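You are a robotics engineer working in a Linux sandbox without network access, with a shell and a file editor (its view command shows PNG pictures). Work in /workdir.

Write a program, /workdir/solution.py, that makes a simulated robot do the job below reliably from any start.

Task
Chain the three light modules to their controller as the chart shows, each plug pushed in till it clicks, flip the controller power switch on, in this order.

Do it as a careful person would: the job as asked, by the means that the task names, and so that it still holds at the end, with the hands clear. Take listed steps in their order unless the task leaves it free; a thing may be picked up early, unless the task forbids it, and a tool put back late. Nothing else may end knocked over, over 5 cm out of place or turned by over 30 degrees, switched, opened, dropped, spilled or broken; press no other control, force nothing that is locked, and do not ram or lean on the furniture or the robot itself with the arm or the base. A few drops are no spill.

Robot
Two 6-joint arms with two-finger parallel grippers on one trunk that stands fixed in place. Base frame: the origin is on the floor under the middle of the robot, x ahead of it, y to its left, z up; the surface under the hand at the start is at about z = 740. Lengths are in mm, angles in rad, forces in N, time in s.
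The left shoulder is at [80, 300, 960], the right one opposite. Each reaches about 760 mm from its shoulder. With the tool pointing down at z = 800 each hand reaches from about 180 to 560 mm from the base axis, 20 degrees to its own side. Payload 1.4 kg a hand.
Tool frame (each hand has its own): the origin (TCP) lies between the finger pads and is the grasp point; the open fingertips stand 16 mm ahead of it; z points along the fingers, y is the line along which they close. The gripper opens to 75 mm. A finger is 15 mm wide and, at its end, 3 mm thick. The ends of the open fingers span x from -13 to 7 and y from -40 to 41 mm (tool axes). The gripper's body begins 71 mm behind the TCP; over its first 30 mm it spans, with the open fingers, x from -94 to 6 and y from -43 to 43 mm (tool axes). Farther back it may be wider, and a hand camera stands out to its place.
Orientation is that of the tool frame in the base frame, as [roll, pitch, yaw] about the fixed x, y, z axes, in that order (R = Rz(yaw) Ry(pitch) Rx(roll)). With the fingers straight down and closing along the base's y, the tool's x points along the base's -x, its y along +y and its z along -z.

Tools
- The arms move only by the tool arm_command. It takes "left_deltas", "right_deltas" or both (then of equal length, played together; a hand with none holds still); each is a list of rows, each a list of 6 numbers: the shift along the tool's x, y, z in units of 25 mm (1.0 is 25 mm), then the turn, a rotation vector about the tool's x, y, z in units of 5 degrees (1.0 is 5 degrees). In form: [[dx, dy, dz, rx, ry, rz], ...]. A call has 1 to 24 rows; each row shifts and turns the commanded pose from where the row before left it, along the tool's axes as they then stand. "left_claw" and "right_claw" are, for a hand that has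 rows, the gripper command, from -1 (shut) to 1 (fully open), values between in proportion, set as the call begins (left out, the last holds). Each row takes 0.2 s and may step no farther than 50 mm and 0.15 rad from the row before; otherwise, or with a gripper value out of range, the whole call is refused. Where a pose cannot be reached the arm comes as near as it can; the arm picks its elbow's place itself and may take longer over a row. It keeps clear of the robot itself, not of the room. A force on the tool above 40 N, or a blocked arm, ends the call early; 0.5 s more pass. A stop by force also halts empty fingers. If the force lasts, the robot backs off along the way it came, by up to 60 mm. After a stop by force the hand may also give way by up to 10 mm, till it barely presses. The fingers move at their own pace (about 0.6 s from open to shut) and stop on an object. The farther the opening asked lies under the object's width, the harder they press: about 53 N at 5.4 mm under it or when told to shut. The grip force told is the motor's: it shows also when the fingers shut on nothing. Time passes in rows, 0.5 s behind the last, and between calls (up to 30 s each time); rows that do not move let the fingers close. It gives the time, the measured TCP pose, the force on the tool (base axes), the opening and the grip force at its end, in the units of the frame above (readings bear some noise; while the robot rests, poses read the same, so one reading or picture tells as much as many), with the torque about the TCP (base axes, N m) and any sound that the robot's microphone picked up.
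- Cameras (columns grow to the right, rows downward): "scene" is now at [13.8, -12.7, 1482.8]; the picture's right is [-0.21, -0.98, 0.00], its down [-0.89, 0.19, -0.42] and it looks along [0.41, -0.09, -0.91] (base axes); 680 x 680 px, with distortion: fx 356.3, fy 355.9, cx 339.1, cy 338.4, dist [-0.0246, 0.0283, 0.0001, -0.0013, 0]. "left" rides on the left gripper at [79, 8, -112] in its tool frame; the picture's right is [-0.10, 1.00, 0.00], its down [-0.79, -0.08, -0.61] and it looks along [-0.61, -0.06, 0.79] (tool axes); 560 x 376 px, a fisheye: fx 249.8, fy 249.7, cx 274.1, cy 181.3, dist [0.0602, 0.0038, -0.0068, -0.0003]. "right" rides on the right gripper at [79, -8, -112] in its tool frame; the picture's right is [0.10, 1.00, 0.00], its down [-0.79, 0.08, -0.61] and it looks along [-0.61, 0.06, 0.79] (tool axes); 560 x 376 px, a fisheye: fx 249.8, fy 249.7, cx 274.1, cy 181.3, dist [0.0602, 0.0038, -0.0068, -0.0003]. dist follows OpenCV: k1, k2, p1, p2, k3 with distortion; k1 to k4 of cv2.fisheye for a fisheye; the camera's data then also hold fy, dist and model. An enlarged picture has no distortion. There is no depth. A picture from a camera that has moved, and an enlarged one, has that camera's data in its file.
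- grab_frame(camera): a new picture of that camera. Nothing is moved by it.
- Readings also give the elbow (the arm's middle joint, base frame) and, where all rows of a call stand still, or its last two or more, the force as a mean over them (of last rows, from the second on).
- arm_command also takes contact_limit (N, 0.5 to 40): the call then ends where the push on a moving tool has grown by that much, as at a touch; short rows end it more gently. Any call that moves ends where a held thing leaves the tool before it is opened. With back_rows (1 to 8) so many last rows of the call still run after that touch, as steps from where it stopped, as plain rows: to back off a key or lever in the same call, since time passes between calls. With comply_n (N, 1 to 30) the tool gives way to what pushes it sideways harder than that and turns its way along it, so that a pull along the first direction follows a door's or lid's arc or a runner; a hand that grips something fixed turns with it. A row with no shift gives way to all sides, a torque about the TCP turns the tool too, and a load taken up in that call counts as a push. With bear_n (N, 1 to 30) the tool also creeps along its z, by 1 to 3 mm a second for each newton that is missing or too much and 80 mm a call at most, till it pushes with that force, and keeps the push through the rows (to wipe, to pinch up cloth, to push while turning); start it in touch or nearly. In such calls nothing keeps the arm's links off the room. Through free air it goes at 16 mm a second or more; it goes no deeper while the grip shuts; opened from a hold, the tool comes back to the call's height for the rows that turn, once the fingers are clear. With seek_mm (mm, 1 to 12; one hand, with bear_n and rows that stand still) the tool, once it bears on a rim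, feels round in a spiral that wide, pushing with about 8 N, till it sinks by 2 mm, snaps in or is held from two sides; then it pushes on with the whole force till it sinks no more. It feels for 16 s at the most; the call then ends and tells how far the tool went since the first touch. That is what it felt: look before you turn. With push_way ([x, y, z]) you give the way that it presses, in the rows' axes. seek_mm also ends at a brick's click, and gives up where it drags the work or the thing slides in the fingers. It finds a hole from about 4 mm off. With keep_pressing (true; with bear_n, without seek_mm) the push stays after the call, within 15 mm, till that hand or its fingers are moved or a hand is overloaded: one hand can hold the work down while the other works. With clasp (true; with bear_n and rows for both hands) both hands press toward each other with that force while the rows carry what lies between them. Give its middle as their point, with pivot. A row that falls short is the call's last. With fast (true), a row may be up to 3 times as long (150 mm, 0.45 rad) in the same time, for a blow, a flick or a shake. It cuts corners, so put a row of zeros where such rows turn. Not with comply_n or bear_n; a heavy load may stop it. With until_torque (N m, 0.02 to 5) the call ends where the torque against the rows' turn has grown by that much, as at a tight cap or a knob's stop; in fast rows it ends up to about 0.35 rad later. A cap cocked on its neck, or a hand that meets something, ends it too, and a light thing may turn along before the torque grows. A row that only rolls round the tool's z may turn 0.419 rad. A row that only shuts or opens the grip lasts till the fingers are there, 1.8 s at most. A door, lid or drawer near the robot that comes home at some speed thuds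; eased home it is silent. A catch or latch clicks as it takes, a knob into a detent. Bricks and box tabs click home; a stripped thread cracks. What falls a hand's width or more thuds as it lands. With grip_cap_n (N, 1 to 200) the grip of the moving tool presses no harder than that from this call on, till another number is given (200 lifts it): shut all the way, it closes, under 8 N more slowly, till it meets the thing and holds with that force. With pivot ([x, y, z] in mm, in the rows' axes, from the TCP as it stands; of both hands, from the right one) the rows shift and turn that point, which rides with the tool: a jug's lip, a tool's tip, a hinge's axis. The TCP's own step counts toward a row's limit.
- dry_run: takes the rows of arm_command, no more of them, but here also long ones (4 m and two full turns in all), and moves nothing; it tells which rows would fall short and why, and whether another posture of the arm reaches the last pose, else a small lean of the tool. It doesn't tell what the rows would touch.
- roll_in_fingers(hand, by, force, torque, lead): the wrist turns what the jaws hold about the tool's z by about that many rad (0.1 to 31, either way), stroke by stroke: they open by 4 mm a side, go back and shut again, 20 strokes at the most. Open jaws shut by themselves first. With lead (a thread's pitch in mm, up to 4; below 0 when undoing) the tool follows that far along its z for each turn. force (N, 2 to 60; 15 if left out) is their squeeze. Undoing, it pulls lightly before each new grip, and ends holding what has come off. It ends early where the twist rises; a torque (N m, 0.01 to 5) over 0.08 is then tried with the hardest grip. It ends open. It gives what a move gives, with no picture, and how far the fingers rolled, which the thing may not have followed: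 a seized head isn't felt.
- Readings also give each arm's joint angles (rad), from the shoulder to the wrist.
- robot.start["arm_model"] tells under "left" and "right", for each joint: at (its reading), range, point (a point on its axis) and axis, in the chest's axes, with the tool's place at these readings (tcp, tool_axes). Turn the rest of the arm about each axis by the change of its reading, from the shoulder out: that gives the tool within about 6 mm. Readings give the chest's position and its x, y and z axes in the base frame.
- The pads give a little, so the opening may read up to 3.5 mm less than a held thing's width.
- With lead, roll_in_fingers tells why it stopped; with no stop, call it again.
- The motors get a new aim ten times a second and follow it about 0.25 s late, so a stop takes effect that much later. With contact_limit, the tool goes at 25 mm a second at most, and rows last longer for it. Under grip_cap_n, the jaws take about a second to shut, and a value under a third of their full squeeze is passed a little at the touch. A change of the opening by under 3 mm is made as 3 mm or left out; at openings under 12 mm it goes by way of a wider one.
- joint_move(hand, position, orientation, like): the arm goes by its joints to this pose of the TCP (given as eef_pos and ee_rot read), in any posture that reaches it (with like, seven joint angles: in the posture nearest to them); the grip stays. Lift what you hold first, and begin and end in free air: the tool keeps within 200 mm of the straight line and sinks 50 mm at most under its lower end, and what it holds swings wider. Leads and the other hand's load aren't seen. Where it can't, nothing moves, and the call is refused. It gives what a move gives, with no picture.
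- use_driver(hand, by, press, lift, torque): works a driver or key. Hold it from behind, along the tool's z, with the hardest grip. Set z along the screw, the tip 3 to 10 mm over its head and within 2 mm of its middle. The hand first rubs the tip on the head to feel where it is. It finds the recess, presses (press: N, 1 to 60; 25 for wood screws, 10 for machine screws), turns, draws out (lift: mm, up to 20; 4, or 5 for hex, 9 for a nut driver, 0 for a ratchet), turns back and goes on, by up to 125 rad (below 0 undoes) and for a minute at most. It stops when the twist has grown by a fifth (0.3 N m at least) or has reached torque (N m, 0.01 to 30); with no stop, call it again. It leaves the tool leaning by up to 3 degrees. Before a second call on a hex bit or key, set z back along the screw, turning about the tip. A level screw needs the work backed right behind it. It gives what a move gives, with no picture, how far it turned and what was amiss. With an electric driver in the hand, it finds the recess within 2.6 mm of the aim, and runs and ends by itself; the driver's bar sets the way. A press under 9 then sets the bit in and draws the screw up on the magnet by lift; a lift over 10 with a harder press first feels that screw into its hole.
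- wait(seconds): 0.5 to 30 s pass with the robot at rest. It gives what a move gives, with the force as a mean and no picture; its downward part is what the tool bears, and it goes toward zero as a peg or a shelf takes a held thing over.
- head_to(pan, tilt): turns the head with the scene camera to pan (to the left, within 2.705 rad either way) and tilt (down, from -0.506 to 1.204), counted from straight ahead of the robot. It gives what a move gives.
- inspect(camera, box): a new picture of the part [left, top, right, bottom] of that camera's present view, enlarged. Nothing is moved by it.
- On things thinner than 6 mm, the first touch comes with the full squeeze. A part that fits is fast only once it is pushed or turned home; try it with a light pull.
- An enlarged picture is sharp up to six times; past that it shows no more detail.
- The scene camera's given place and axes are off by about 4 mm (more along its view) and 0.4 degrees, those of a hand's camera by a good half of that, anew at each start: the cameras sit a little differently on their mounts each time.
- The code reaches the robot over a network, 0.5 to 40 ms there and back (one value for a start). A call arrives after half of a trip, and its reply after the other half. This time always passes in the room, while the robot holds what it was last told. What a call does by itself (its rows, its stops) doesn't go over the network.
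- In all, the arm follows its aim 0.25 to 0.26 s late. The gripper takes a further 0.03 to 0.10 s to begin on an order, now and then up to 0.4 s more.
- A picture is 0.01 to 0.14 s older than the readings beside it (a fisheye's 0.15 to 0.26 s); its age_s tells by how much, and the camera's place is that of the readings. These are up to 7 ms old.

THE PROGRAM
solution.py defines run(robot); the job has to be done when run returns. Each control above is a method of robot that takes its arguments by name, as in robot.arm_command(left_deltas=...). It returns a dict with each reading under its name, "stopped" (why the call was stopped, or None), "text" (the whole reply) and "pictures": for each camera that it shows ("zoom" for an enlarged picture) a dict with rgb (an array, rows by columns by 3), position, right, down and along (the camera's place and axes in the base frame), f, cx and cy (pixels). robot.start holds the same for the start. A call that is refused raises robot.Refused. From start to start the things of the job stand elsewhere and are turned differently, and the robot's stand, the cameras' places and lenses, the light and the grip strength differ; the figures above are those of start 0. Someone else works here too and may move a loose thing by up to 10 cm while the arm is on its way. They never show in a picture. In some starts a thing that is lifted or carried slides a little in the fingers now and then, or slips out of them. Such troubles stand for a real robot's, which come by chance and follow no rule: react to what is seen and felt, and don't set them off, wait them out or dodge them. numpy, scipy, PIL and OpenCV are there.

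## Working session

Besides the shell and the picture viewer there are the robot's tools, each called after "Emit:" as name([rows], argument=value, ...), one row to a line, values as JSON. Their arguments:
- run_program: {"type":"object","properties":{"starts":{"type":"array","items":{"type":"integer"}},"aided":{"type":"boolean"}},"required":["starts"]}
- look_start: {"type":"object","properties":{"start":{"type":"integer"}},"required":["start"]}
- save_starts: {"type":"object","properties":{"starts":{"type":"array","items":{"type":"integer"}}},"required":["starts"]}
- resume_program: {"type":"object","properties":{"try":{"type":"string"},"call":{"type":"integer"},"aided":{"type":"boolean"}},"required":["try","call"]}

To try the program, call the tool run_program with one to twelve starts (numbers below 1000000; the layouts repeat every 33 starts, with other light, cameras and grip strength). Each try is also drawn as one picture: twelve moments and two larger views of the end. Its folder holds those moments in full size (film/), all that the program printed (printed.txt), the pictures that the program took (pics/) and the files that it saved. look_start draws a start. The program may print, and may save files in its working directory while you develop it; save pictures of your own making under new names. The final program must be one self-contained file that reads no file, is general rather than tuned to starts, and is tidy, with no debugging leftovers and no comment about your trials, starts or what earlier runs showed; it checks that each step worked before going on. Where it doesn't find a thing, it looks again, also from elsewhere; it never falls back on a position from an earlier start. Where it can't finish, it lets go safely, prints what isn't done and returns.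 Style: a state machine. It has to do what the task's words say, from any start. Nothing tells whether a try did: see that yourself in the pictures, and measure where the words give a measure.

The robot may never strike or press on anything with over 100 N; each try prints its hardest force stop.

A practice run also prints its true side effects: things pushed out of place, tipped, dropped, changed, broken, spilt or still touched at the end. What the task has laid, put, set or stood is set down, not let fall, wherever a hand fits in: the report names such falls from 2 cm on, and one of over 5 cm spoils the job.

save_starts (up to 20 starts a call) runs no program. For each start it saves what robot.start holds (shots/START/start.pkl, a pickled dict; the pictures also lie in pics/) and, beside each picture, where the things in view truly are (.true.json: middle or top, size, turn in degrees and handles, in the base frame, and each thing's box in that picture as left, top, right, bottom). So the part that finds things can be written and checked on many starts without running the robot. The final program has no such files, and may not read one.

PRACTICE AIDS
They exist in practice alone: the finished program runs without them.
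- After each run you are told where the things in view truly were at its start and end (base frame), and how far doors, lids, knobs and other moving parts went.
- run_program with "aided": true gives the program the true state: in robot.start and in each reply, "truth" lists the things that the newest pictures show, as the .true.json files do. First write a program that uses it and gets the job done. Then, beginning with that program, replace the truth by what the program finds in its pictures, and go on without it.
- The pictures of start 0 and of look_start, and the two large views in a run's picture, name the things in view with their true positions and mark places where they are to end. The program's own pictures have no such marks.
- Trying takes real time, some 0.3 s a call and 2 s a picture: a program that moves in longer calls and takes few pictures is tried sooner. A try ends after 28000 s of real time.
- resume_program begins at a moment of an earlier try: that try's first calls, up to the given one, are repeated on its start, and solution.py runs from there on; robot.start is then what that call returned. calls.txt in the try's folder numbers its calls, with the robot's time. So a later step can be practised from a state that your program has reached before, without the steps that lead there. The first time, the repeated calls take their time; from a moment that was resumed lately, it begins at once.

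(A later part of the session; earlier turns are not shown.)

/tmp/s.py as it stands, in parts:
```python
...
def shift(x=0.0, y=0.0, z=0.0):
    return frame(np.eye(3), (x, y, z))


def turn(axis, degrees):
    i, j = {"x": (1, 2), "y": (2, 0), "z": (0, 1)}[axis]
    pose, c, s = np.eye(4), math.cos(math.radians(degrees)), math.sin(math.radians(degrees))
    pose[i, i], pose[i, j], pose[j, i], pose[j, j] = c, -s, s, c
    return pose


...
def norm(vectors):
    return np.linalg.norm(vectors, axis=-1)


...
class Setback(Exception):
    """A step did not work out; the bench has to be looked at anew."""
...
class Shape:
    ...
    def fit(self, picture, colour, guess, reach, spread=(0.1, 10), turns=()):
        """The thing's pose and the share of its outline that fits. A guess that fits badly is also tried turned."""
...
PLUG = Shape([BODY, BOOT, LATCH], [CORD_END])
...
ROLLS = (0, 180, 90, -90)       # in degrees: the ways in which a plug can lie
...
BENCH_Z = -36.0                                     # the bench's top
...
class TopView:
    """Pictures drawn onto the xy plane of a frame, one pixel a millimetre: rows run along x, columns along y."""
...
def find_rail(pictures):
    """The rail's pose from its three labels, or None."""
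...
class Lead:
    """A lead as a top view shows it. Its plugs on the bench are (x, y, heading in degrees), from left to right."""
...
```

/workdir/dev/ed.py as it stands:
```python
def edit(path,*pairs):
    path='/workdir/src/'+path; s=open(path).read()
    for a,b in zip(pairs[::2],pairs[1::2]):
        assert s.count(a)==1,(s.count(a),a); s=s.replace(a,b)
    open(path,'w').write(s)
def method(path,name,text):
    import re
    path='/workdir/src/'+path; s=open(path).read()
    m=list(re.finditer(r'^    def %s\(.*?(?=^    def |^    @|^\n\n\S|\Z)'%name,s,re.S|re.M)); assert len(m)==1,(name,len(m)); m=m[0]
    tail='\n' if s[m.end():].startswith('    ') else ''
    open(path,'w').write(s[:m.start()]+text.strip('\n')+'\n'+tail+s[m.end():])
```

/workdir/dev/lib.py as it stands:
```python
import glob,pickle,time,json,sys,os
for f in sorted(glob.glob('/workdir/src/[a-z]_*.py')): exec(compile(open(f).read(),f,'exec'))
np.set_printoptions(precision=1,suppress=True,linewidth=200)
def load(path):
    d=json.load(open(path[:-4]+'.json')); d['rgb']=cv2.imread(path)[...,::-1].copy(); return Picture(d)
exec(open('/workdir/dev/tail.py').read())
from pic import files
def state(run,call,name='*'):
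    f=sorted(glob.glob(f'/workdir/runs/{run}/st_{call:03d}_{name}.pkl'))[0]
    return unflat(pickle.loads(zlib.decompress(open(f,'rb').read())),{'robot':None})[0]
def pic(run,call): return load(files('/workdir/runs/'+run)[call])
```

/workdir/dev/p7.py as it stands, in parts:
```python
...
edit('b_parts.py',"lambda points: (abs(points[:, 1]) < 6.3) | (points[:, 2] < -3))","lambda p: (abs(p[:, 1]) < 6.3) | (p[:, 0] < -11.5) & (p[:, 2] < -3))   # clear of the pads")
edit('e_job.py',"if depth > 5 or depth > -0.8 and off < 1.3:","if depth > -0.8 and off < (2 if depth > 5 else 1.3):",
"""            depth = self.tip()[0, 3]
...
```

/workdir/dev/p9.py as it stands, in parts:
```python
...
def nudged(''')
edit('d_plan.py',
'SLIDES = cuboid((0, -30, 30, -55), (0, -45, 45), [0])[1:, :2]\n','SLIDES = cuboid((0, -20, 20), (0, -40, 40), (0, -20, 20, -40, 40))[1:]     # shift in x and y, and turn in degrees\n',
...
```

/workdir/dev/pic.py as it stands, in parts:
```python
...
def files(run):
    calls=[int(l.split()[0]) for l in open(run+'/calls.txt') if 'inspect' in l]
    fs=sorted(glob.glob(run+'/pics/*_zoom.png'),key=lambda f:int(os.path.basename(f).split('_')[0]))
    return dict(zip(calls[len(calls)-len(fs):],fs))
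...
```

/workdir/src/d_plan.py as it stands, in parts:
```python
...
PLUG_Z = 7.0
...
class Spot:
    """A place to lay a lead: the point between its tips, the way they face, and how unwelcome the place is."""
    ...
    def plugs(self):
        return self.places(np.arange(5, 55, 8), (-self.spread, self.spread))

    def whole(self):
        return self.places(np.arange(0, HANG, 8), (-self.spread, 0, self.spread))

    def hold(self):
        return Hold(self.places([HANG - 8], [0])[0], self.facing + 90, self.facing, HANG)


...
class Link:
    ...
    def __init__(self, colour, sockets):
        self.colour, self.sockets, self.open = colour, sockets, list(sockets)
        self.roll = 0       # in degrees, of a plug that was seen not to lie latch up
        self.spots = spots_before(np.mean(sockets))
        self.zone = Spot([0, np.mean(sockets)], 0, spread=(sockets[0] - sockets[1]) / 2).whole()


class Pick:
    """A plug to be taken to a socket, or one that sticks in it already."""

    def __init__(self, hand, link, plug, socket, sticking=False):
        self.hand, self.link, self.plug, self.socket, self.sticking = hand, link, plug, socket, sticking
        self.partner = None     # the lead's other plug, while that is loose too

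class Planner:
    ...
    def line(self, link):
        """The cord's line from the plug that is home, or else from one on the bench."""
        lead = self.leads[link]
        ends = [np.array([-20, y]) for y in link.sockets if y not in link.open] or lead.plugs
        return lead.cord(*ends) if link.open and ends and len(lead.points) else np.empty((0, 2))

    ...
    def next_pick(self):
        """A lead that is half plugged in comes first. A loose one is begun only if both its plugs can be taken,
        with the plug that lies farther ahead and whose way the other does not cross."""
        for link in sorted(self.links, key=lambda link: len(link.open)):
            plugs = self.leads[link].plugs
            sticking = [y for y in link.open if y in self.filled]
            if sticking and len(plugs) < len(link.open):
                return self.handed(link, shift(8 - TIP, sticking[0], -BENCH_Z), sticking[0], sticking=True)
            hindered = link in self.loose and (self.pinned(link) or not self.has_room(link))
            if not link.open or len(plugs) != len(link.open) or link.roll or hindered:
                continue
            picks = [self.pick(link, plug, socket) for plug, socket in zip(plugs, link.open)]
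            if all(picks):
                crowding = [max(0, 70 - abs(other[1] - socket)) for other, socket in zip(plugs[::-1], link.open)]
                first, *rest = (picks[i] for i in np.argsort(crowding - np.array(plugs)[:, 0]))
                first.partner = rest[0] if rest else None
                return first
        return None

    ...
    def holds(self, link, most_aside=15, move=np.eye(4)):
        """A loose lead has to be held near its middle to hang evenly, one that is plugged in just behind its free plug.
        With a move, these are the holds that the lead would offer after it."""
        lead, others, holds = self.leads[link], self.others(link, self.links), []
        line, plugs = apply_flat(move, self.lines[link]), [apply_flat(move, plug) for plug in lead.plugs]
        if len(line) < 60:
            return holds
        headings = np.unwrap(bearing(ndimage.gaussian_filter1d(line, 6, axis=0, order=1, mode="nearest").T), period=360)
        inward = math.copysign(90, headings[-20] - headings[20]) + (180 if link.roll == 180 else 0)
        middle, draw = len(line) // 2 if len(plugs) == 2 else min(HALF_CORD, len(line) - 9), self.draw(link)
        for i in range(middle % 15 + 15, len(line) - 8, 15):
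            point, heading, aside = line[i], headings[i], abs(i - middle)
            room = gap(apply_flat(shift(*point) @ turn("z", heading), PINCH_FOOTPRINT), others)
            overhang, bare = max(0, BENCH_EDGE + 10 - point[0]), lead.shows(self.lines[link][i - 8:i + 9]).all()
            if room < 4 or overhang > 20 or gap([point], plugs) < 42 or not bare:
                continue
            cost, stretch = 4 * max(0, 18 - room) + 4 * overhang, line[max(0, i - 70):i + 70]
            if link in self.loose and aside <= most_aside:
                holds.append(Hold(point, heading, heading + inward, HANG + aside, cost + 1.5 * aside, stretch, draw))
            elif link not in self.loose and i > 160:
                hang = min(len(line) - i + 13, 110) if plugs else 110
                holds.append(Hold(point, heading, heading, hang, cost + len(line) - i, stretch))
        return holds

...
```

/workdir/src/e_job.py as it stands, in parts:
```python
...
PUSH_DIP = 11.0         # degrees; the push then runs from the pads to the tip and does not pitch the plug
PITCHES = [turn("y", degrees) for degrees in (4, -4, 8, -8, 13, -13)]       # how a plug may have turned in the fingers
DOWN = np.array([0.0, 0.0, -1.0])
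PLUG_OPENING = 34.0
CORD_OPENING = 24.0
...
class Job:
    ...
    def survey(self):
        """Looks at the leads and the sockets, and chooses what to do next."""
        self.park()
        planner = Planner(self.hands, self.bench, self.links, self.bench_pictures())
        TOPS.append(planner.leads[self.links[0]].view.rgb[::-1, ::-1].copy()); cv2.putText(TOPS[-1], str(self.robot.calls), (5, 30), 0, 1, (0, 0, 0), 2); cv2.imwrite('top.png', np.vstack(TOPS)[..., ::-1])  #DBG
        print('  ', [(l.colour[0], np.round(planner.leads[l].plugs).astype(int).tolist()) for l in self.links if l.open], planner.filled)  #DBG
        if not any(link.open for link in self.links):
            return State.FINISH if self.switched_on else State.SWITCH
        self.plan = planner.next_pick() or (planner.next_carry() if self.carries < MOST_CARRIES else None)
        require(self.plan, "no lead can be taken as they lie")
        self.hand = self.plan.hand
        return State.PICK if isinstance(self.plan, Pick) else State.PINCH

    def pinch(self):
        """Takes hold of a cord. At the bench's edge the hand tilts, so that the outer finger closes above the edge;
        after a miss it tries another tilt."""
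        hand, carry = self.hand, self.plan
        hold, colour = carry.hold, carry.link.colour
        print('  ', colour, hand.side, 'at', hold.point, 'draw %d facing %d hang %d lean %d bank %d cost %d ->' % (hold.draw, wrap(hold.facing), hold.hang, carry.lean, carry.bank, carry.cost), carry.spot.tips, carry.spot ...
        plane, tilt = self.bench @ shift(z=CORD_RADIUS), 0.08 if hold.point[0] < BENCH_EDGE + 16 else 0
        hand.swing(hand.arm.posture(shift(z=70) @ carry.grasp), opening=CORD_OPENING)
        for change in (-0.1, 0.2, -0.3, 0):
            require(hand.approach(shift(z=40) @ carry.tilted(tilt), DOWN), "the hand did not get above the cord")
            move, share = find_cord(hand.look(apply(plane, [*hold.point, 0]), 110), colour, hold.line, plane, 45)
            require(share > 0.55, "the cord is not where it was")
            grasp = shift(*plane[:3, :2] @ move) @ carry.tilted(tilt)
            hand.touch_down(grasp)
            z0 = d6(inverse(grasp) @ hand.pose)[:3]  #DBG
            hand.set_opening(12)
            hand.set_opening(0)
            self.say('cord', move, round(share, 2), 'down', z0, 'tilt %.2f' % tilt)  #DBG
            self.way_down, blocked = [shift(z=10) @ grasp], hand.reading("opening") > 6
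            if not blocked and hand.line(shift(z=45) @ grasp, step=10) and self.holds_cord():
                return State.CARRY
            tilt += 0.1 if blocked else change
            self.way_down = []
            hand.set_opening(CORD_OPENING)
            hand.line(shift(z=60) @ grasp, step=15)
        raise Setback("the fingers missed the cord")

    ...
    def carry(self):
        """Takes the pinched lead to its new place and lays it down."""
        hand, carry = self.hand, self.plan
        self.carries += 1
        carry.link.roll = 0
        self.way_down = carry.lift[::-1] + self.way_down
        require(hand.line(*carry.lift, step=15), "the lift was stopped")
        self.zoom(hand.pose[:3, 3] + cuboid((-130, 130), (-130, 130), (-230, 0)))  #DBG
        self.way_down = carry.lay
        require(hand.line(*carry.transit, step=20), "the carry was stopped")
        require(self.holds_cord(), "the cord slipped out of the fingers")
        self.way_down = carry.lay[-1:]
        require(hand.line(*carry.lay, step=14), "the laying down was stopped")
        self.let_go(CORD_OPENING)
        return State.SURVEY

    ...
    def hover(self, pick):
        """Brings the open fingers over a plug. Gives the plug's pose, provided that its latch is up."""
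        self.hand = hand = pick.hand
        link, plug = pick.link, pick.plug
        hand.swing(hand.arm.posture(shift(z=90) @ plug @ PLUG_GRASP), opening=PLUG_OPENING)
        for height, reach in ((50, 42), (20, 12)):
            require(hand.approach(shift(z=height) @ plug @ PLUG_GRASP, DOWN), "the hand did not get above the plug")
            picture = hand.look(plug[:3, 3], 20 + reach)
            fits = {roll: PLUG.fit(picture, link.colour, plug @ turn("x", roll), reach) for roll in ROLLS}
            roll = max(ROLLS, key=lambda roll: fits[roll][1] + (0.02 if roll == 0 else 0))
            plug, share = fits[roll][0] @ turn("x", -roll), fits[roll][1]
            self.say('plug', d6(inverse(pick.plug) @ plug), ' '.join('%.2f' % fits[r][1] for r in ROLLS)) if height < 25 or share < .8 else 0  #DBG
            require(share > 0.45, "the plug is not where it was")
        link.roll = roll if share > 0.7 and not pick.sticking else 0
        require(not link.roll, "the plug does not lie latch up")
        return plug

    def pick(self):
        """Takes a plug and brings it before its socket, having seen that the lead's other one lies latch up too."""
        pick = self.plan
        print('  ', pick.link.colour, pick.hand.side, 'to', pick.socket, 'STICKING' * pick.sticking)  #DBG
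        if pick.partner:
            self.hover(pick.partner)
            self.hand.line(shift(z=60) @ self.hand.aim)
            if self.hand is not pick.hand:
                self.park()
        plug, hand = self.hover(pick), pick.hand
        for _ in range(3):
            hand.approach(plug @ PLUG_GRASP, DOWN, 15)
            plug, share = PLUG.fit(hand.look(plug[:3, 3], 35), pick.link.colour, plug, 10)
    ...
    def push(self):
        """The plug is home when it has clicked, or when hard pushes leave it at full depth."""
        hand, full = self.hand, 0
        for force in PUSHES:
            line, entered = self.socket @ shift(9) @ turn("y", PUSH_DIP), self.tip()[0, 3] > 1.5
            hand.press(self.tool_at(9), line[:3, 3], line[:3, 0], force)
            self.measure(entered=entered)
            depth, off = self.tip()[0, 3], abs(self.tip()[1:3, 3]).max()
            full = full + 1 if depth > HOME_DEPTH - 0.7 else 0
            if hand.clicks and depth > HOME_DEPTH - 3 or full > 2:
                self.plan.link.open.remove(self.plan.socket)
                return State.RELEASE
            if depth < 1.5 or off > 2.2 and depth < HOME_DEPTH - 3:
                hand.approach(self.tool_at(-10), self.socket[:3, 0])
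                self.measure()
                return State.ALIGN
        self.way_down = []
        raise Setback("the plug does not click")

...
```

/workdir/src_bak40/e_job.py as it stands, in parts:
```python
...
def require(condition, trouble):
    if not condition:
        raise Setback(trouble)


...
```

```bash
cd /workdir/dev && python3 - <<'E'
from ed import *
edit('d_plan.py','''        self.roll = 0       # in degrees, of a plug that was seen not to lie latch up
''','',
'''        self.zone = Spot([0, np.mean(sockets)], 0, spread=(sockets[0] - sockets[1]) / 2).whole()
''','''        self.zone = Spot([0, np.mean(sockets)], 0, spread=(sockets[0] - sockets[1]) / 2).whole()
        self.forget()

    def forget(self):
        """Drops what was learnt about the lead as it lay."""
        self.roll = 0       # in degrees, of a plug that was seen not to lie latch up
        self.picks = 0      # how often one of its plugs was tried; it is laid anew rather than tried on and on
        self.pinches = []   # the points at which its cord was tried
''',
'''            if not link.open or len(plugs) != len(link.open) or link.roll or hindered:
''','''            if not link.open or len(plugs) != len(link.open) or link.roll or link.picks > 1 or hindered:
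''',
'''            cost, stretch = 4 * max(0, 18 - room) + 4 * overhang, line[max(0, i - 70):i + 70]
''','''            tried = sum(norm(point - other) < 8 for other in link.pinches)
            cost, stretch = 4 * max(0, 18 - room) + 4 * overhang + 60 * tried ** 2, line[max(0, i - 70):i + 70]
''')
edit('e_job.py','''        carry.link.roll = 0
''','''        carry.link.forget()
''',
'''        hold, colour = carry.hold, carry.link.colour
''','''        hold, colour = carry.hold, carry.link.colour
        carry.link.pinches.append(hold.point)
''',
'''        pick = self.plan
''','''        pick = self.plan
        pick.link.picks += 1
''',
'''                self.plan.link.open.remove(self.plan.socket)
''','''                self.plan.link.open.remove(self.plan.socket)
                self.plan.link.forget()
''',
'''        require(self.plan, "no lead can be taken as they lie")
''','''        if not self.plan:
            for link in self.links:
                link.forget()
            raise Setback("no lead can be taken as they lie")
''',
'''            fits = {roll: PLUG.fit(picture, link.colour, plug @ turn("x", roll), reach) for roll in ROLLS}
''','''            fits = {roll: PLUG.fit(picture, link.colour, plug @ turn("x", roll), reach, turns=SKEWS) for roll in ROLLS}
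''',
'''PITCHES = [turn("y", degrees) for degrees in (4, -4, 8, -8, 13, -13)]       # how a plug may have turned in the fingers
''','''PITCHES = [turn("y", degrees) for degrees in (4, -4, 8, -8, 13, -13)]       # how a plug may have turned in the fingers
SKEWS = [turn(axis, degrees) for degrees in (12, -12, 24, -24) for axis in "zy"]    # or lie on the bench
''')
exec(open('lib.py').read())
import re
run='043_start327'
for c in (310,324,450):
    P=[pic(run,c+i) for i in (-2,-1,0)]; bench=find_rail(P)@shift(z=BENCH_Z)
    v=TopView(P,bench@shift(z=PLUG_Z),(-270,0),(-850,350)); x,y,h=Lead(v,'red').plugs[0]
    guess=bench@shift(x,y,PLUG_Z)@turn('z',h)@shift(3); p=pic(run,c+3)
    print(c,['%.2f'%PLUG.fit(p,'red',guess@turn('x',r),42,turns=SKEWS)[1] for r in ROLLS])
# first hover picture of recorded picks, from deliberately wrong guesses
rnd=np.random.default_rng(0); res=[]
for f in sorted(glob.glob('/workdir/runs/042_start*/st_*_PICK.pkl')):
    run,c=f.split('/')[-2],int(f.split('_')[-2]); j=state(run,c,'PICK'); pk=j.plan.partner or j.plan
    F=files('/workdir/runs/'+run); p=pic(run,min(k for k in F if k>c))
    g=pk.plug@turn('z',rnd.uniform(-25,25))@turn('y',rnd.uniform(-14,14))
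    s0=[PLUG.fit(p,pk.link.colour,pk.plug@turn('x',r),42)[1] for r in ROLLS]
    a=[PLUG.fit(p,pk.link.colour,g@turn('x',r),42)[1] for r in ROLLS]
    b=[PLUG.fit(p,pk.link.colour,g@turn('x',r),42,turns=SKEWS)[1] for r in ROLLS]
    res.append((max(s0[:2]),max(a[:2]),max(b[:2]),max(b[2:])))
res=np.array(res); np.set_printoptions(precision=2); print(len(res)); print(np.percentile(res,[0,5,25,50,100],axis=0))
E
```

```text
310 ['1.00', '0.93', '0.63', '0.57']
324 ['0.99', '0.91', '0.62', '0.53']
450 ['1.00', '0.92', '0.64', '0.50']
61
[[0.79 0.09 0.8  0.47]
 [0.97 0.13 0.95 0.51]
 [1.   0.18 1.   0.64]
 [1.   0.99 1.   0.72]
 [1.   1.   1.   0.9 ]]
```

```bash
cd /workdir && ls && cat mk && ./mk && ./mk final && wc -l solution.py && diff final_v1.py solution.py
```

```text
dev
final_v1.py
mk
pics
runs
shots
solution.py
src
src_bak40
start0
v
#!/bin/bash
# ./mk = debug build; ./mk final; ./mk exp FILE; ./mk resume RUN CALL [FILE]
cd /workdir
if [ "$1" = final ]; then cat src/*.py | grep -v '#DBG$' > /tmp/s.py; python3 dev/tidy.py /tmp/s.py > solution.py
else cat src/*.py dev/tail.py > solution.py
  if [ "$1" = exp ]; then cat $2 >> solution.py; fi
  if [ "$1" = resume ]; then f=$(ls -t runs/$2/st_$(printf %03d $3)_*.pkl | head -1); echo $f; echo "RESUME = ($3, '$(base64 -w0 $f)')" >> solution.py; [ -n "$4" ] && cat $4 >> solution.py; fi
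fi
python3 -c "import ast;ast.parse(open('solution.py').read())" && wc -l solution.py
1554 solution.py
1475 solution.py
1475 solution.py
925d924
<         self.roll = 0       # in degrees, of a plug that was seen not to lie latch up
927a927,933
>         self.forget()
> 
>     def forget(self):
>         """Drops what was learnt about the lead as it lay."""
>         self.roll = 0       # in degrees, of a plug that was seen not to lie latch up
>         self.picks = 0      # how often one of its plugs was tried; it is laid anew rather than tried on and on
>         self.pinches = []   # the points at which its cord was tried
999c1005
<             if not link.open or len(plugs) != len(link.open) or link.roll or hindered:
---
>             if not link.open or len(plugs) != len(link.open) or link.roll or link.picks > 1 or hindered:
1070c1076,1077
<             cost, stretch = 4 * max(0, 18 - room) + 4 * overhang, line[max(0, i - 70):i + 70]
---
>             tried = sum(norm(point - other) < 8 for other in link.pinches)
>             cost, stretch = 4 * max(0, 18 - room) + 4 * overhang + 60 * tried ** 2, line[max(0, i - 70):i + 70]
1147a1155
> SKEWS = [turn(axis, degrees) for degrees in (12, -12, 24, -24) for axis in "zy"]    # or lie on the bench
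1228c1236,1239
<         require(self.plan, "no lead can be taken as they lie")
---
>         if not self.plan:
>             for link in self.links:
>                 link.forget()
>             raise Setback("no lead can be taken as they lie")
1236a1248
>         carry.link.pinches.append(hold.point)
1271c1283
<         carry.link.roll = 0
---
>         carry.link.forget()
1297c1309
<             fits = {roll: PLUG.fit(picture, link.colour, plug @ turn("x", roll), reach) for roll in ROLLS}
---
>             fits = {roll: PLUG.fit(picture, link.colour, plug @ turn("x", roll), reach, turns=SKEWS) for roll in ROLLS}
1307a1320
>         pick.link.picks += 1
1395a1409
>                 self.plan.link.forget()unused: ['align', 'finish', 'orient', 'pinch', 'push', 'recover', 'release', 'survey', 'switch']
long: []
```

```bash
cd /workdir; ls dev; cat dev/x41.py
```

```text
a.py
an1.py
base.py
cal.pkl
calib.py
calplug.py
ed.py
exp.py
lib.py
model.py
mont.py
o1.py
o10.py
o11.py
o12.py
o13.py
o14.py
o15.py
o16.py
o17.py
o2.py
o3.py
o4.py
o5.py
o6.py
o7.py
o8.py
o9.py
p1.py
p2.py
p3.py
p4.py
p5.py
p6.py
p7.py
p8.py
p9.py
pic.py
plot.py
sum.py
t1.py
t10.py
t11.py
t12.py
t13.py
t14.py
t15.py
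t16.py
t2.py
t3.py
t4.py
t5.py
t6.py
t7.py
t8.py
t9.py
tail.py
tidy.py
top.py
vis.py
x1.py
x2.py
x30.py
x31.py
x32.py
x34.py
x38.py
x41.py
def experiment(job):
    import random
    s = job.robot.start; rnd = random.Random(str(s['left_eef_pos']) + str(s['right_eef_pos']))
    n_c, n_p, cnt = rnd.choice([1, 2, 3]), rnd.choice([1, 2, 3, 4]), {'c': 0, 'p': 0}
    carry0, align0 = Job.carry, Job.align
    def carry(self):
        c = self.plan
        if len(c.transit) > 1:
            cnt['c'] += 1
            if cnt['c'] == n_c:
                k = rnd.choice([0, 2, 4]); print('DROP cord', k)
                self.hand.line(*c.lift, *c.transit[:k + 1], step=15); self.hand.set_opening(12); self.hand.set_opening(0)
                c.lift = [c.transit[k]]; c.transit = c.transit[k:]
        return carry0(self)
    def align(self):
        if self.entries == 0:
            cnt['p'] += 1
            if cnt['p'] == n_p: print('DROP plug'); self.hand.set_opening(24); self.hand.set_opening(0)
        return align0(self)
    Job.carry, Job.align = carry, align
    job.work()
```

```bash
cd /workdir && cat src/e_job.py
```

```text
# ---------------------------------------------------------------- the job

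VIEWPOINTS = ((0.0, 1.05), (-0.3, 1.0), (0.3, 1.0))     # pan and tilt of the head
PUSHES = (16, 28, 36, 46, 46)                           # the forces tried on a plug, one after the other
PUSH_DIP = 11.0         # degrees; the push then runs from the pads to the tip and does not pitch the plug
PITCHES = [turn("y", degrees) for degrees in (4, -4, 8, -8, 13, -13)]       # how a plug may have turned in the fingers
SKEWS = [turn(axis, degrees) for degrees in (12, -12, 24, -24) for axis in "zy"]    # or lie on the bench
DOWN = np.array([0.0, 0.0, -1.0])
PLUG_OPENING = 34.0
CORD_OPENING = 24.0
MOST_SETBACKS = 12
MOST_CARRIES = 20


class State(enum.Enum):
    ORIENT = enum.auto()
    SURVEY = enum.auto()
    PINCH = enum.auto()
    CARRY = enum.auto()
    PICK = enum.auto()
    ALIGN = enum.auto()
    PUSH = enum.auto()
    RELEASE = enum.auto()
    SWITCH = enum.auto()
    RECOVER = enum.auto()
    FINISH = enum.auto()


def d6(T): return np.r_[T[:3, 3], np.degrees(rotvec(T))]  #DBG
np.set_printoptions(precision=1, suppress=True, linewidth=200)  #DBG


class Job:
    """Each state is the method of its name; it returns the next state."""

    def __init__(self, robot):
        self.robot = robot
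        self.hands = [Hand(robot, side) for side in ("left", "right")]
        self.viewpoints = itertools.cycle(VIEWPOINTS)
        self.scene = self.rail = self.bench = None
        self.links = []
        self.plan = self.hand = None    # the carry or pick under way, and its hand
        self.held = None                # the plug in the tool frame
        self.socket = None              # the socket's mouth, as the hand's camera sees it
        self.way_down = []              # poses that set down what the hand holds
        self.switched_on = False
        self.setbacks = self.carries = self.entries = 0

    def say(self, *a):  #DBG
        h = self.hand  #DBG
        print('  ', *a, '' if h is None else '| #%d op%.1f %s %s' % (self.robot.calls, h.reading('opening'), (h.reply['stopped'] or '')[:55], ' '.join(l for l in h.reply['text'].splitlines() if l.startswith('heard'))))  #DBG

    def work(self):
        state = State.ORIENT
        state = getattr(self, 'resumed', state)  #DBG
        while state:
            try:
                dump(self, state)  #DBG
                state = getattr(self, state.name.lower())()
            except Exception as trouble:        # a setback, a refused call, or a picture that makes no sense
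                if not isinstance(trouble, Setback): import traceback; print('CRASH', traceback.format_exc()[-900:])  #DBG
                print(f"{state.name.lower()}: {trouble}")
                self.setbacks += 1
                state = State.RECOVER if state is not State.RECOVER else State.FINISH

    def park(self):
        for hand in self.hands:
            hand.parked = hand.parked or any(hand.swing(PARK) for _ in range(3))
            require(hand.parked, f"the {hand.side} arm did not get out of the way")

    def zoom(self, points):
        return Picture(self.robot.inspect(camera="scene", box=self.scene.box(points))["pictures"]["zoom"])

    def bench_pictures(self):
        return [self.zoom(cuboid((260, 640), (y - 210, y + 210), [BENCH_HEIGHT])) for y in (300, -80, -460)]

    def orient(self):
        """Finds the rail and reads the chart, each time with the head turned another way."""
        self.park()
        pan, tilt = next(self.viewpoints)
        self.robot.head_to(pan=pan, tilt=tilt)
        self.scene = Picture(self.robot.grab_frame(camera="scene")["pictures"]["scene"])
        rail = find_rail(self.bench_pictures())
        require(rail is not None, "the modules are not in view")
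        self.rail, self.bench = rail, rail @ shift(z=BENCH_Z)
        if not self.links:
            colours = read_chart(self.zoom(apply(self.bench, cuboid((200, 350), (-560, -20), (0, 260)))))
            require(colours, "the chart cannot be read")
            self.links = [Link(colour, sockets) for colour, sockets in zip(colours, LINKS)]
        return State.SURVEY

    def survey(self):
        """Looks at the leads and the sockets, and chooses what to do next."""
        self.park()
        planner = Planner(self.hands, self.bench, self.links, self.bench_pictures())
        TOPS.append(planner.leads[self.links[0]].view.rgb[::-1, ::-1].copy()); cv2.putText(TOPS[-1], str(self.robot.calls), (5, 30), 0, 1, (0, 0, 0), 2); cv2.imwrite('top.png', np.vstack(TOPS)[..., ::-1])  #DBG
        print('  ', [(l.colour[0], np.round(planner.leads[l].plugs).astype(int).tolist()) for l in self.links if l.open], planner.filled)  #DBG
        if not any(link.open for link in self.links):
            return State.FINISH if self.switched_on else State.SWITCH
        self.plan = planner.next_pick() or (planner.next_carry() if self.carries < MOST_CARRIES else None)
        if not self.plan:
            for link in self.links:
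                link.forget()
            raise Setback("no lead can be taken as they lie")
        self.hand = self.plan.hand
        return State.PICK if isinstance(self.plan, Pick) else State.PINCH

    def pinch(self):
        """Takes hold of a cord. At the bench's edge the hand tilts, so that the outer finger closes above the edge;
        after a miss it tries another tilt."""
        hand, carry = self.hand, self.plan
        hold, colour = carry.hold, carry.link.colour
        carry.link.pinches.append(hold.point)
        print('  ', colour, hand.side, 'at', hold.point, 'draw %d facing %d hang %d lean %d bank %d cost %d ->' % (hold.draw, wrap(hold.facing), hold.hang, carry.lean, carry.bank, carry.cost), carry.spot.tips, carry.spot.facing)  #DBG
        plane, tilt = self.bench @ shift(z=CORD_RADIUS), 0.08 if hold.point[0] < BENCH_EDGE + 16 else 0
        hand.swing(hand.arm.posture(shift(z=70) @ carry.grasp), opening=CORD_OPENING)
        for change in (-0.1, 0.2, -0.3, 0):
            require(hand.approach(shift(z=40) @ carry.tilted(tilt), DOWN), "the hand did not get above the cord")
            move, share = find_cord(hand.look(apply(plane, [*hold.point, 0]), 110), colour, hold.line, plane, 45)
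            require(share > 0.55, "the cord is not where it was")
            grasp = shift(*plane[:3, :2] @ move) @ carry.tilted(tilt)
            hand.touch_down(grasp)
            z0 = d6(inverse(grasp) @ hand.pose)[:3]  #DBG
            hand.set_opening(12)
            hand.set_opening(0)
            self.say('cord', move, round(share, 2), 'down', z0, 'tilt %.2f' % tilt)  #DBG
            self.way_down, blocked = [shift(z=10) @ grasp], hand.reading("opening") > 6
            if not blocked and hand.line(shift(z=45) @ grasp, step=10) and self.holds_cord():
                return State.CARRY
            tilt += 0.1 if blocked else change
            self.way_down = []
            hand.set_opening(CORD_OPENING)
            hand.line(shift(z=60) @ grasp, step=15)
        raise Setback("the fingers missed the cord")

    def holds_cord(self):
        """Whether the cord shows at the fingertips, as wide as it is from that near."""
        hand = self.hand
        tips = apply(hand.pose, [0, 0, 14])
        picture = hand.look(tips, 30)
        width = 2 * CORD_RADIUS * picture.scale(tips)
        mask = colour_mask(picture.rgb, self.plan.link.colour).astype(np.uint8)
        wide = cv2.morphologyEx(mask, cv2.MORPH_OPEN, disc(int(0.8 * width)))
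        off = gap(picture.project([tips]), np.argwhere(wide)[:, ::-1])
        self.say('cord gap %.1f' % (off / width))  #DBG
        return 0.2 < hand.reading("opening") < 6 and off < 3 * width

    def carry(self):
        """Takes the pinched lead to its new place and lays it down."""
        hand, carry = self.hand, self.plan
        self.carries += 1
        carry.link.forget()
        self.way_down = carry.lift[::-1] + self.way_down
        require(hand.line(*carry.lift, step=15), "the lift was stopped")
        self.zoom(hand.pose[:3, 3] + cuboid((-130, 130), (-130, 130), (-230, 0)))  #DBG
        self.way_down = carry.lay
        require(hand.line(*carry.transit, step=20), "the carry was stopped")
        require(self.holds_cord(), "the cord slipped out of the fingers")
        self.way_down = carry.lay[-1:]
        require(hand.line(*carry.lay, step=14), "the laying down was stopped")
        self.let_go(CORD_OPENING)
        return State.SURVEY

    def let_go(self, opening):
        hand = self.hand
        hand.set_opening(opening)
        self.way_down = []
        back = hand.aim @ shift(z=-35)
        hand.line(back, shift(z=40) @ back, step=15)

    def hover(self, pick):
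        """Brings the open fingers over a plug. Gives the plug's pose, provided that its latch is up."""
        self.hand = hand = pick.hand
        link, plug = pick.link, pick.plug
        hand.swing(hand.arm.posture(shift(z=90) @ plug @ PLUG_GRASP), opening=PLUG_OPENING)
        for height, reach in ((50, 42), (20, 12)):
            require(hand.approach(shift(z=height) @ plug @ PLUG_GRASP, DOWN), "the hand did not get above the plug")
            picture = hand.look(plug[:3, 3], 20 + reach)
            fits = {roll: PLUG.fit(picture, link.colour, plug @ turn("x", roll), reach, turns=SKEWS) for roll in ROLLS}
            roll = max(ROLLS, key=lambda roll: fits[roll][1] + (0.02 if roll == 0 else 0))
            plug, share = fits[roll][0] @ turn("x", -roll), fits[roll][1]
            self.say('plug', d6(inverse(pick.plug) @ plug), ' '.join('%.2f' % fits[r][1] for r in ROLLS)) if height < 25 or share < .8 else 0  #DBG
            require(share > 0.45, "the plug is not where it was")
        link.roll = roll if share > 0.7 and not pick.sticking else 0
        require(not link.roll, "the plug does not lie latch up")
        return plug

    def pick(self):
        """Takes a plug and brings it before its socket, having seen that the lead's other one lies latch up too."""
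        pick = self.plan
        pick.link.picks += 1
        print('  ', pick.link.colour, pick.hand.side, 'to', pick.socket, 'STICKING' * pick.sticking)  #DBG
        if pick.partner:
            self.hover(pick.partner)
            self.hand.line(shift(z=60) @ self.hand.aim)
            if self.hand is not pick.hand:
                self.park()
        plug, hand = self.hover(pick), pick.hand
        for _ in range(3):
            hand.approach(plug @ PLUG_GRASP, DOWN, 15)
            plug, share = PLUG.fit(hand.look(plug[:3, 3], 35), pick.link.colour, plug, 10)
            require(share > 0.45, "the plug is not between the fingers")
            miss = apply(inverse(plug), hand.pose[:3, 3]) - PLUG_GRASP[:3, 3]
            self.say('miss', miss, round(share, 2))  #DBG
            if (abs(miss) < (2, 4, 2.5)).all():
                break
        hand.set_opening(0)
        require(12 < hand.reading("opening") < 18, "the fingers did not close on the plug's sides")
        self.held = inverse(hand.pose) @ plug
        self.held[1, 3] = 0         # the fingers have centred it
        hand.clicks = self.entries = 0
        self.socket = self.rail @ shift(y=pick.socket)
        if not pick.sticking:
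            lifted = shift(*self.rail[:3, :3] @ [min(0, -30 - self.tip()[0, 3]), 0, 22]) @ hand.aim
            self.way_down = [self.tool_at(-40), lifted, shift(z=-18) @ lifted]
            require(hand.line(lifted, step=10), "the lift was stopped")
            hand.lag = np.eye(4)
            require(hand.approach(self.tool_at(-30), self.socket[:3, 0]), "the plug did not get before its socket")
        self.measure(25)
        return State.ALIGN

    def tip(self):
        """The plug's tip in the socket's frame."""
        return inverse(self.socket) @ self.hand.pose @ self.held @ shift(TIP)

    def tool_at(self, depth):
        """The tool's pose with the plug in line with the socket and its tip that deep in it."""
        return self.socket @ shift(depth - TIP) @ inverse(self.held)

    def measure(self, reach=8, entered=False):
        """Finds the plug in the fingers and its socket in the same pictures. A socket that the tip has entered is
        sought in line with it, as the arm's readings stray when it pushes."""
        hand, y = self.hand, self.plan.socket
        require(hand.reading("opening") > 10, "the plug slipped out of the fingers")
        close = hand.look(apply(hand.pose @ self.held, [8, 0, 0]), 35)
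        plug, share = HELD_PLUG.fit(close, self.plan.link.colour, hand.pose @ self.held, 8, (0.1, 5), PITCHES)
        s1 = share  #DBG
        require(share > 0.35, "the plug is not seen in the fingers")
        self.held = inverse(hand.pose) @ plug
        if entered:
            self.socket = self.socket @ shift(*self.tip()[:3, 3] - [np.clip(self.tip()[0, 3], 0, HOME_DEPTH), 0, 0])
        rail = self.socket @ shift(y=-y)
        taken = [other for link in self.links for other in link.sockets if other not in link.open]
        seated = [rail @ shift(HOME_DEPTH - TIP, other) for other in taken]
        hiding = [apply(pose, solid) for pose in seated + [plug] for solid in PLUG.solids]
        hiding += [apply(hand.pose @ shift(y=self.held[1, 3]), solid) for solid in hand.fingers()]
        wide = hand.look_at(apply(rail, cuboid([0], (y - 135, y + 135) if y else (-220, 30), (-20, 30))))
        rail, share = fit_rail([wide, close], rail, self.socket[:3, 3], (0.06, 10), reach, hiding)
        require(share > 0.45, "the socket is not in view")
        self.socket = rail @ shift(y=y)
        self.say('tip', d6(self.tip()), '%.2f %.2f' % (s1, share), 'H', d6(inverse(self.held) @ frame(PLUG_GRASP[:3, :3].T))[:5] if reach > 8 or self.tip()[0, 3] > 5 else '')  #DBG

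    def align(self):
        """Brings the tip before the socket and then forward. On the rim it is slid toward the middle."""
        hand, slides = self.hand, 0
        self.entries += 1
        for _ in range(16 if self.entries < 4 else 0):
            tip = self.tip()
            depth, off, askew = tip[0, 3], abs(tip[1:3, 3]).max(), np.degrees(norm(rotvec(tip)))
            if depth > -0.8 and off < (2 if depth > 5 else 1.3):
                return State.PUSH
            if depth > -0.8 and off < 4.5 and askew < 4 and slides < 3:
                slides += 1
                hand.line(shift(*self.socket[:3, :3] @ [1, *-1.3 * tip[1:3, 3]]) @ hand.aim, step=1.5)
            elif -8 < depth <= -0.8 and off < 2.3 and askew < 3:
                hand.line(self.tool_at(5) @ inverse(hand.pose) @ hand.aim, step=3)
            else:
                slides = 0
                hand.approach(self.tool_at(-4 if depth > -15 and off < 6 else -10), self.socket[:3, 0])
            self.measure()
        raise Setback("the plug did not find its socket")

    def push(self):
        """The plug is home when it has clicked, or when hard pushes leave it at full depth."""
        hand, full = self.hand, 0
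        for force in PUSHES:
            line, entered = self.socket @ shift(9) @ turn("y", PUSH_DIP), self.tip()[0, 3] > 1.5
            hand.press(self.tool_at(9), line[:3, 3], line[:3, 0], force)
            self.measure(entered=entered)
            depth, off = self.tip()[0, 3], abs(self.tip()[1:3, 3]).max()
            full = full + 1 if depth > HOME_DEPTH - 0.7 else 0
            if hand.clicks and depth > HOME_DEPTH - 3 or full > 2:
                self.plan.link.open.remove(self.plan.socket)
                self.plan.link.forget()
                return State.RELEASE
            if depth < 1.5 or off > 2.2 and depth < HOME_DEPTH - 3:
                hand.approach(self.tool_at(-10), self.socket[:3, 0])
                self.measure()
                return State.ALIGN
        self.way_down = []
        raise Setback("the plug does not click")

    def release(self):
        """Takes the strain off the plug and lets go of it."""
        self.hand.line(self.hand.pose, step=5)
        self.let_go(PLUG_OPENING)
        return State.SURVEY

    def switch(self):
        """Presses the rocker's front end with the shut fingers, harder each time, until the lamp is lit."""
        self.park()
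        rocker = self.rail @ SWITCH
        self.hand = hand = min(self.hands, key=lambda hand: norm(hand.arm.points[0] - rocker[:3, 3]))

        def fingertip(height, ahead, lean):
            point = apply(rocker, [ahead - 11, 0, 2.5 + height])
            return frame(self.rail[:3, :3], point) @ tool(0, lean) @ shift(-6, 0, -16)

        leans = [lean for lean in (20, 28, 36) if hand.arm.reaches([fingertip(0, 0, lean), fingertip(100, 0, lean)])]
        lean = min(leans, default=44)
        hand.swing(hand.arm.posture(fingertip(100, 0, lean)), opening=0)
        for ahead, force in ((0, 10), (0, 18), (-3, 28), (3, 28), (0, 38)):
            for height, reach in ((35, 25), (12, 10)):
                require(hand.approach(fingertip(height, ahead, lean), DOWN), "the hand did not get above the switch")
                rocker, share = ROCKER.fit(hand.look(rocker[:3, 3], 25 + reach), "red", rocker, reach, (0.05, 10))
                self.say('rocker', lean, d6(inverse(self.rail @ SWITCH) @ rocker), round(share, 2))  #DBG
                require(share > 0.4, "the switch is not in view")
            hand.clicks = 0
            hand.line(fingertip(-4, ahead, lean) @ hand.lag, step=4)
            self.say('touch')  #DBG
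            if not hand.clicks:
                hand.press(hand.pose, apply(hand.pose, [6, 0, 16]), DOWN, force)
                self.say('press', force)  #DBG
            hand.line(shift(z=40) @ hand.aim, step=10)
            self.switched_on = lamp_is_lit(hand.look(rocker[:3, 3] + self.rail[:3, :3] @ LAMP, 20))
            if self.switched_on:
                hand.line(shift(z=60) @ hand.aim)
                self.park()
                return State.FINISH
        raise Setback("the switch does not flip")

    def recover(self):
        """Sets down what the hand may hold, and takes the hand away."""
        if self.hand and not self.hand.parked:
            if self.way_down:
                self.hand.line(*self.way_down, step=12)
            self.let_go(PLUG_OPENING)
        return State.ORIENT if self.setbacks < MOST_SETBACKS else State.FINISH

    def finish(self):
        """Tells what is not done."""
        if not self.links:
            print("Not done: no lead is plugged in.")
        for link in self.links:
            if link.open:
                print(f"Not done: {len(link.open)} of the {link.colour} lead's plugs still to be plugged in.")
        if not self.switched_on:
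            print("Not done: the controller is not switched on.")
        return None


def run(robot):
    Job(robot).work()
```

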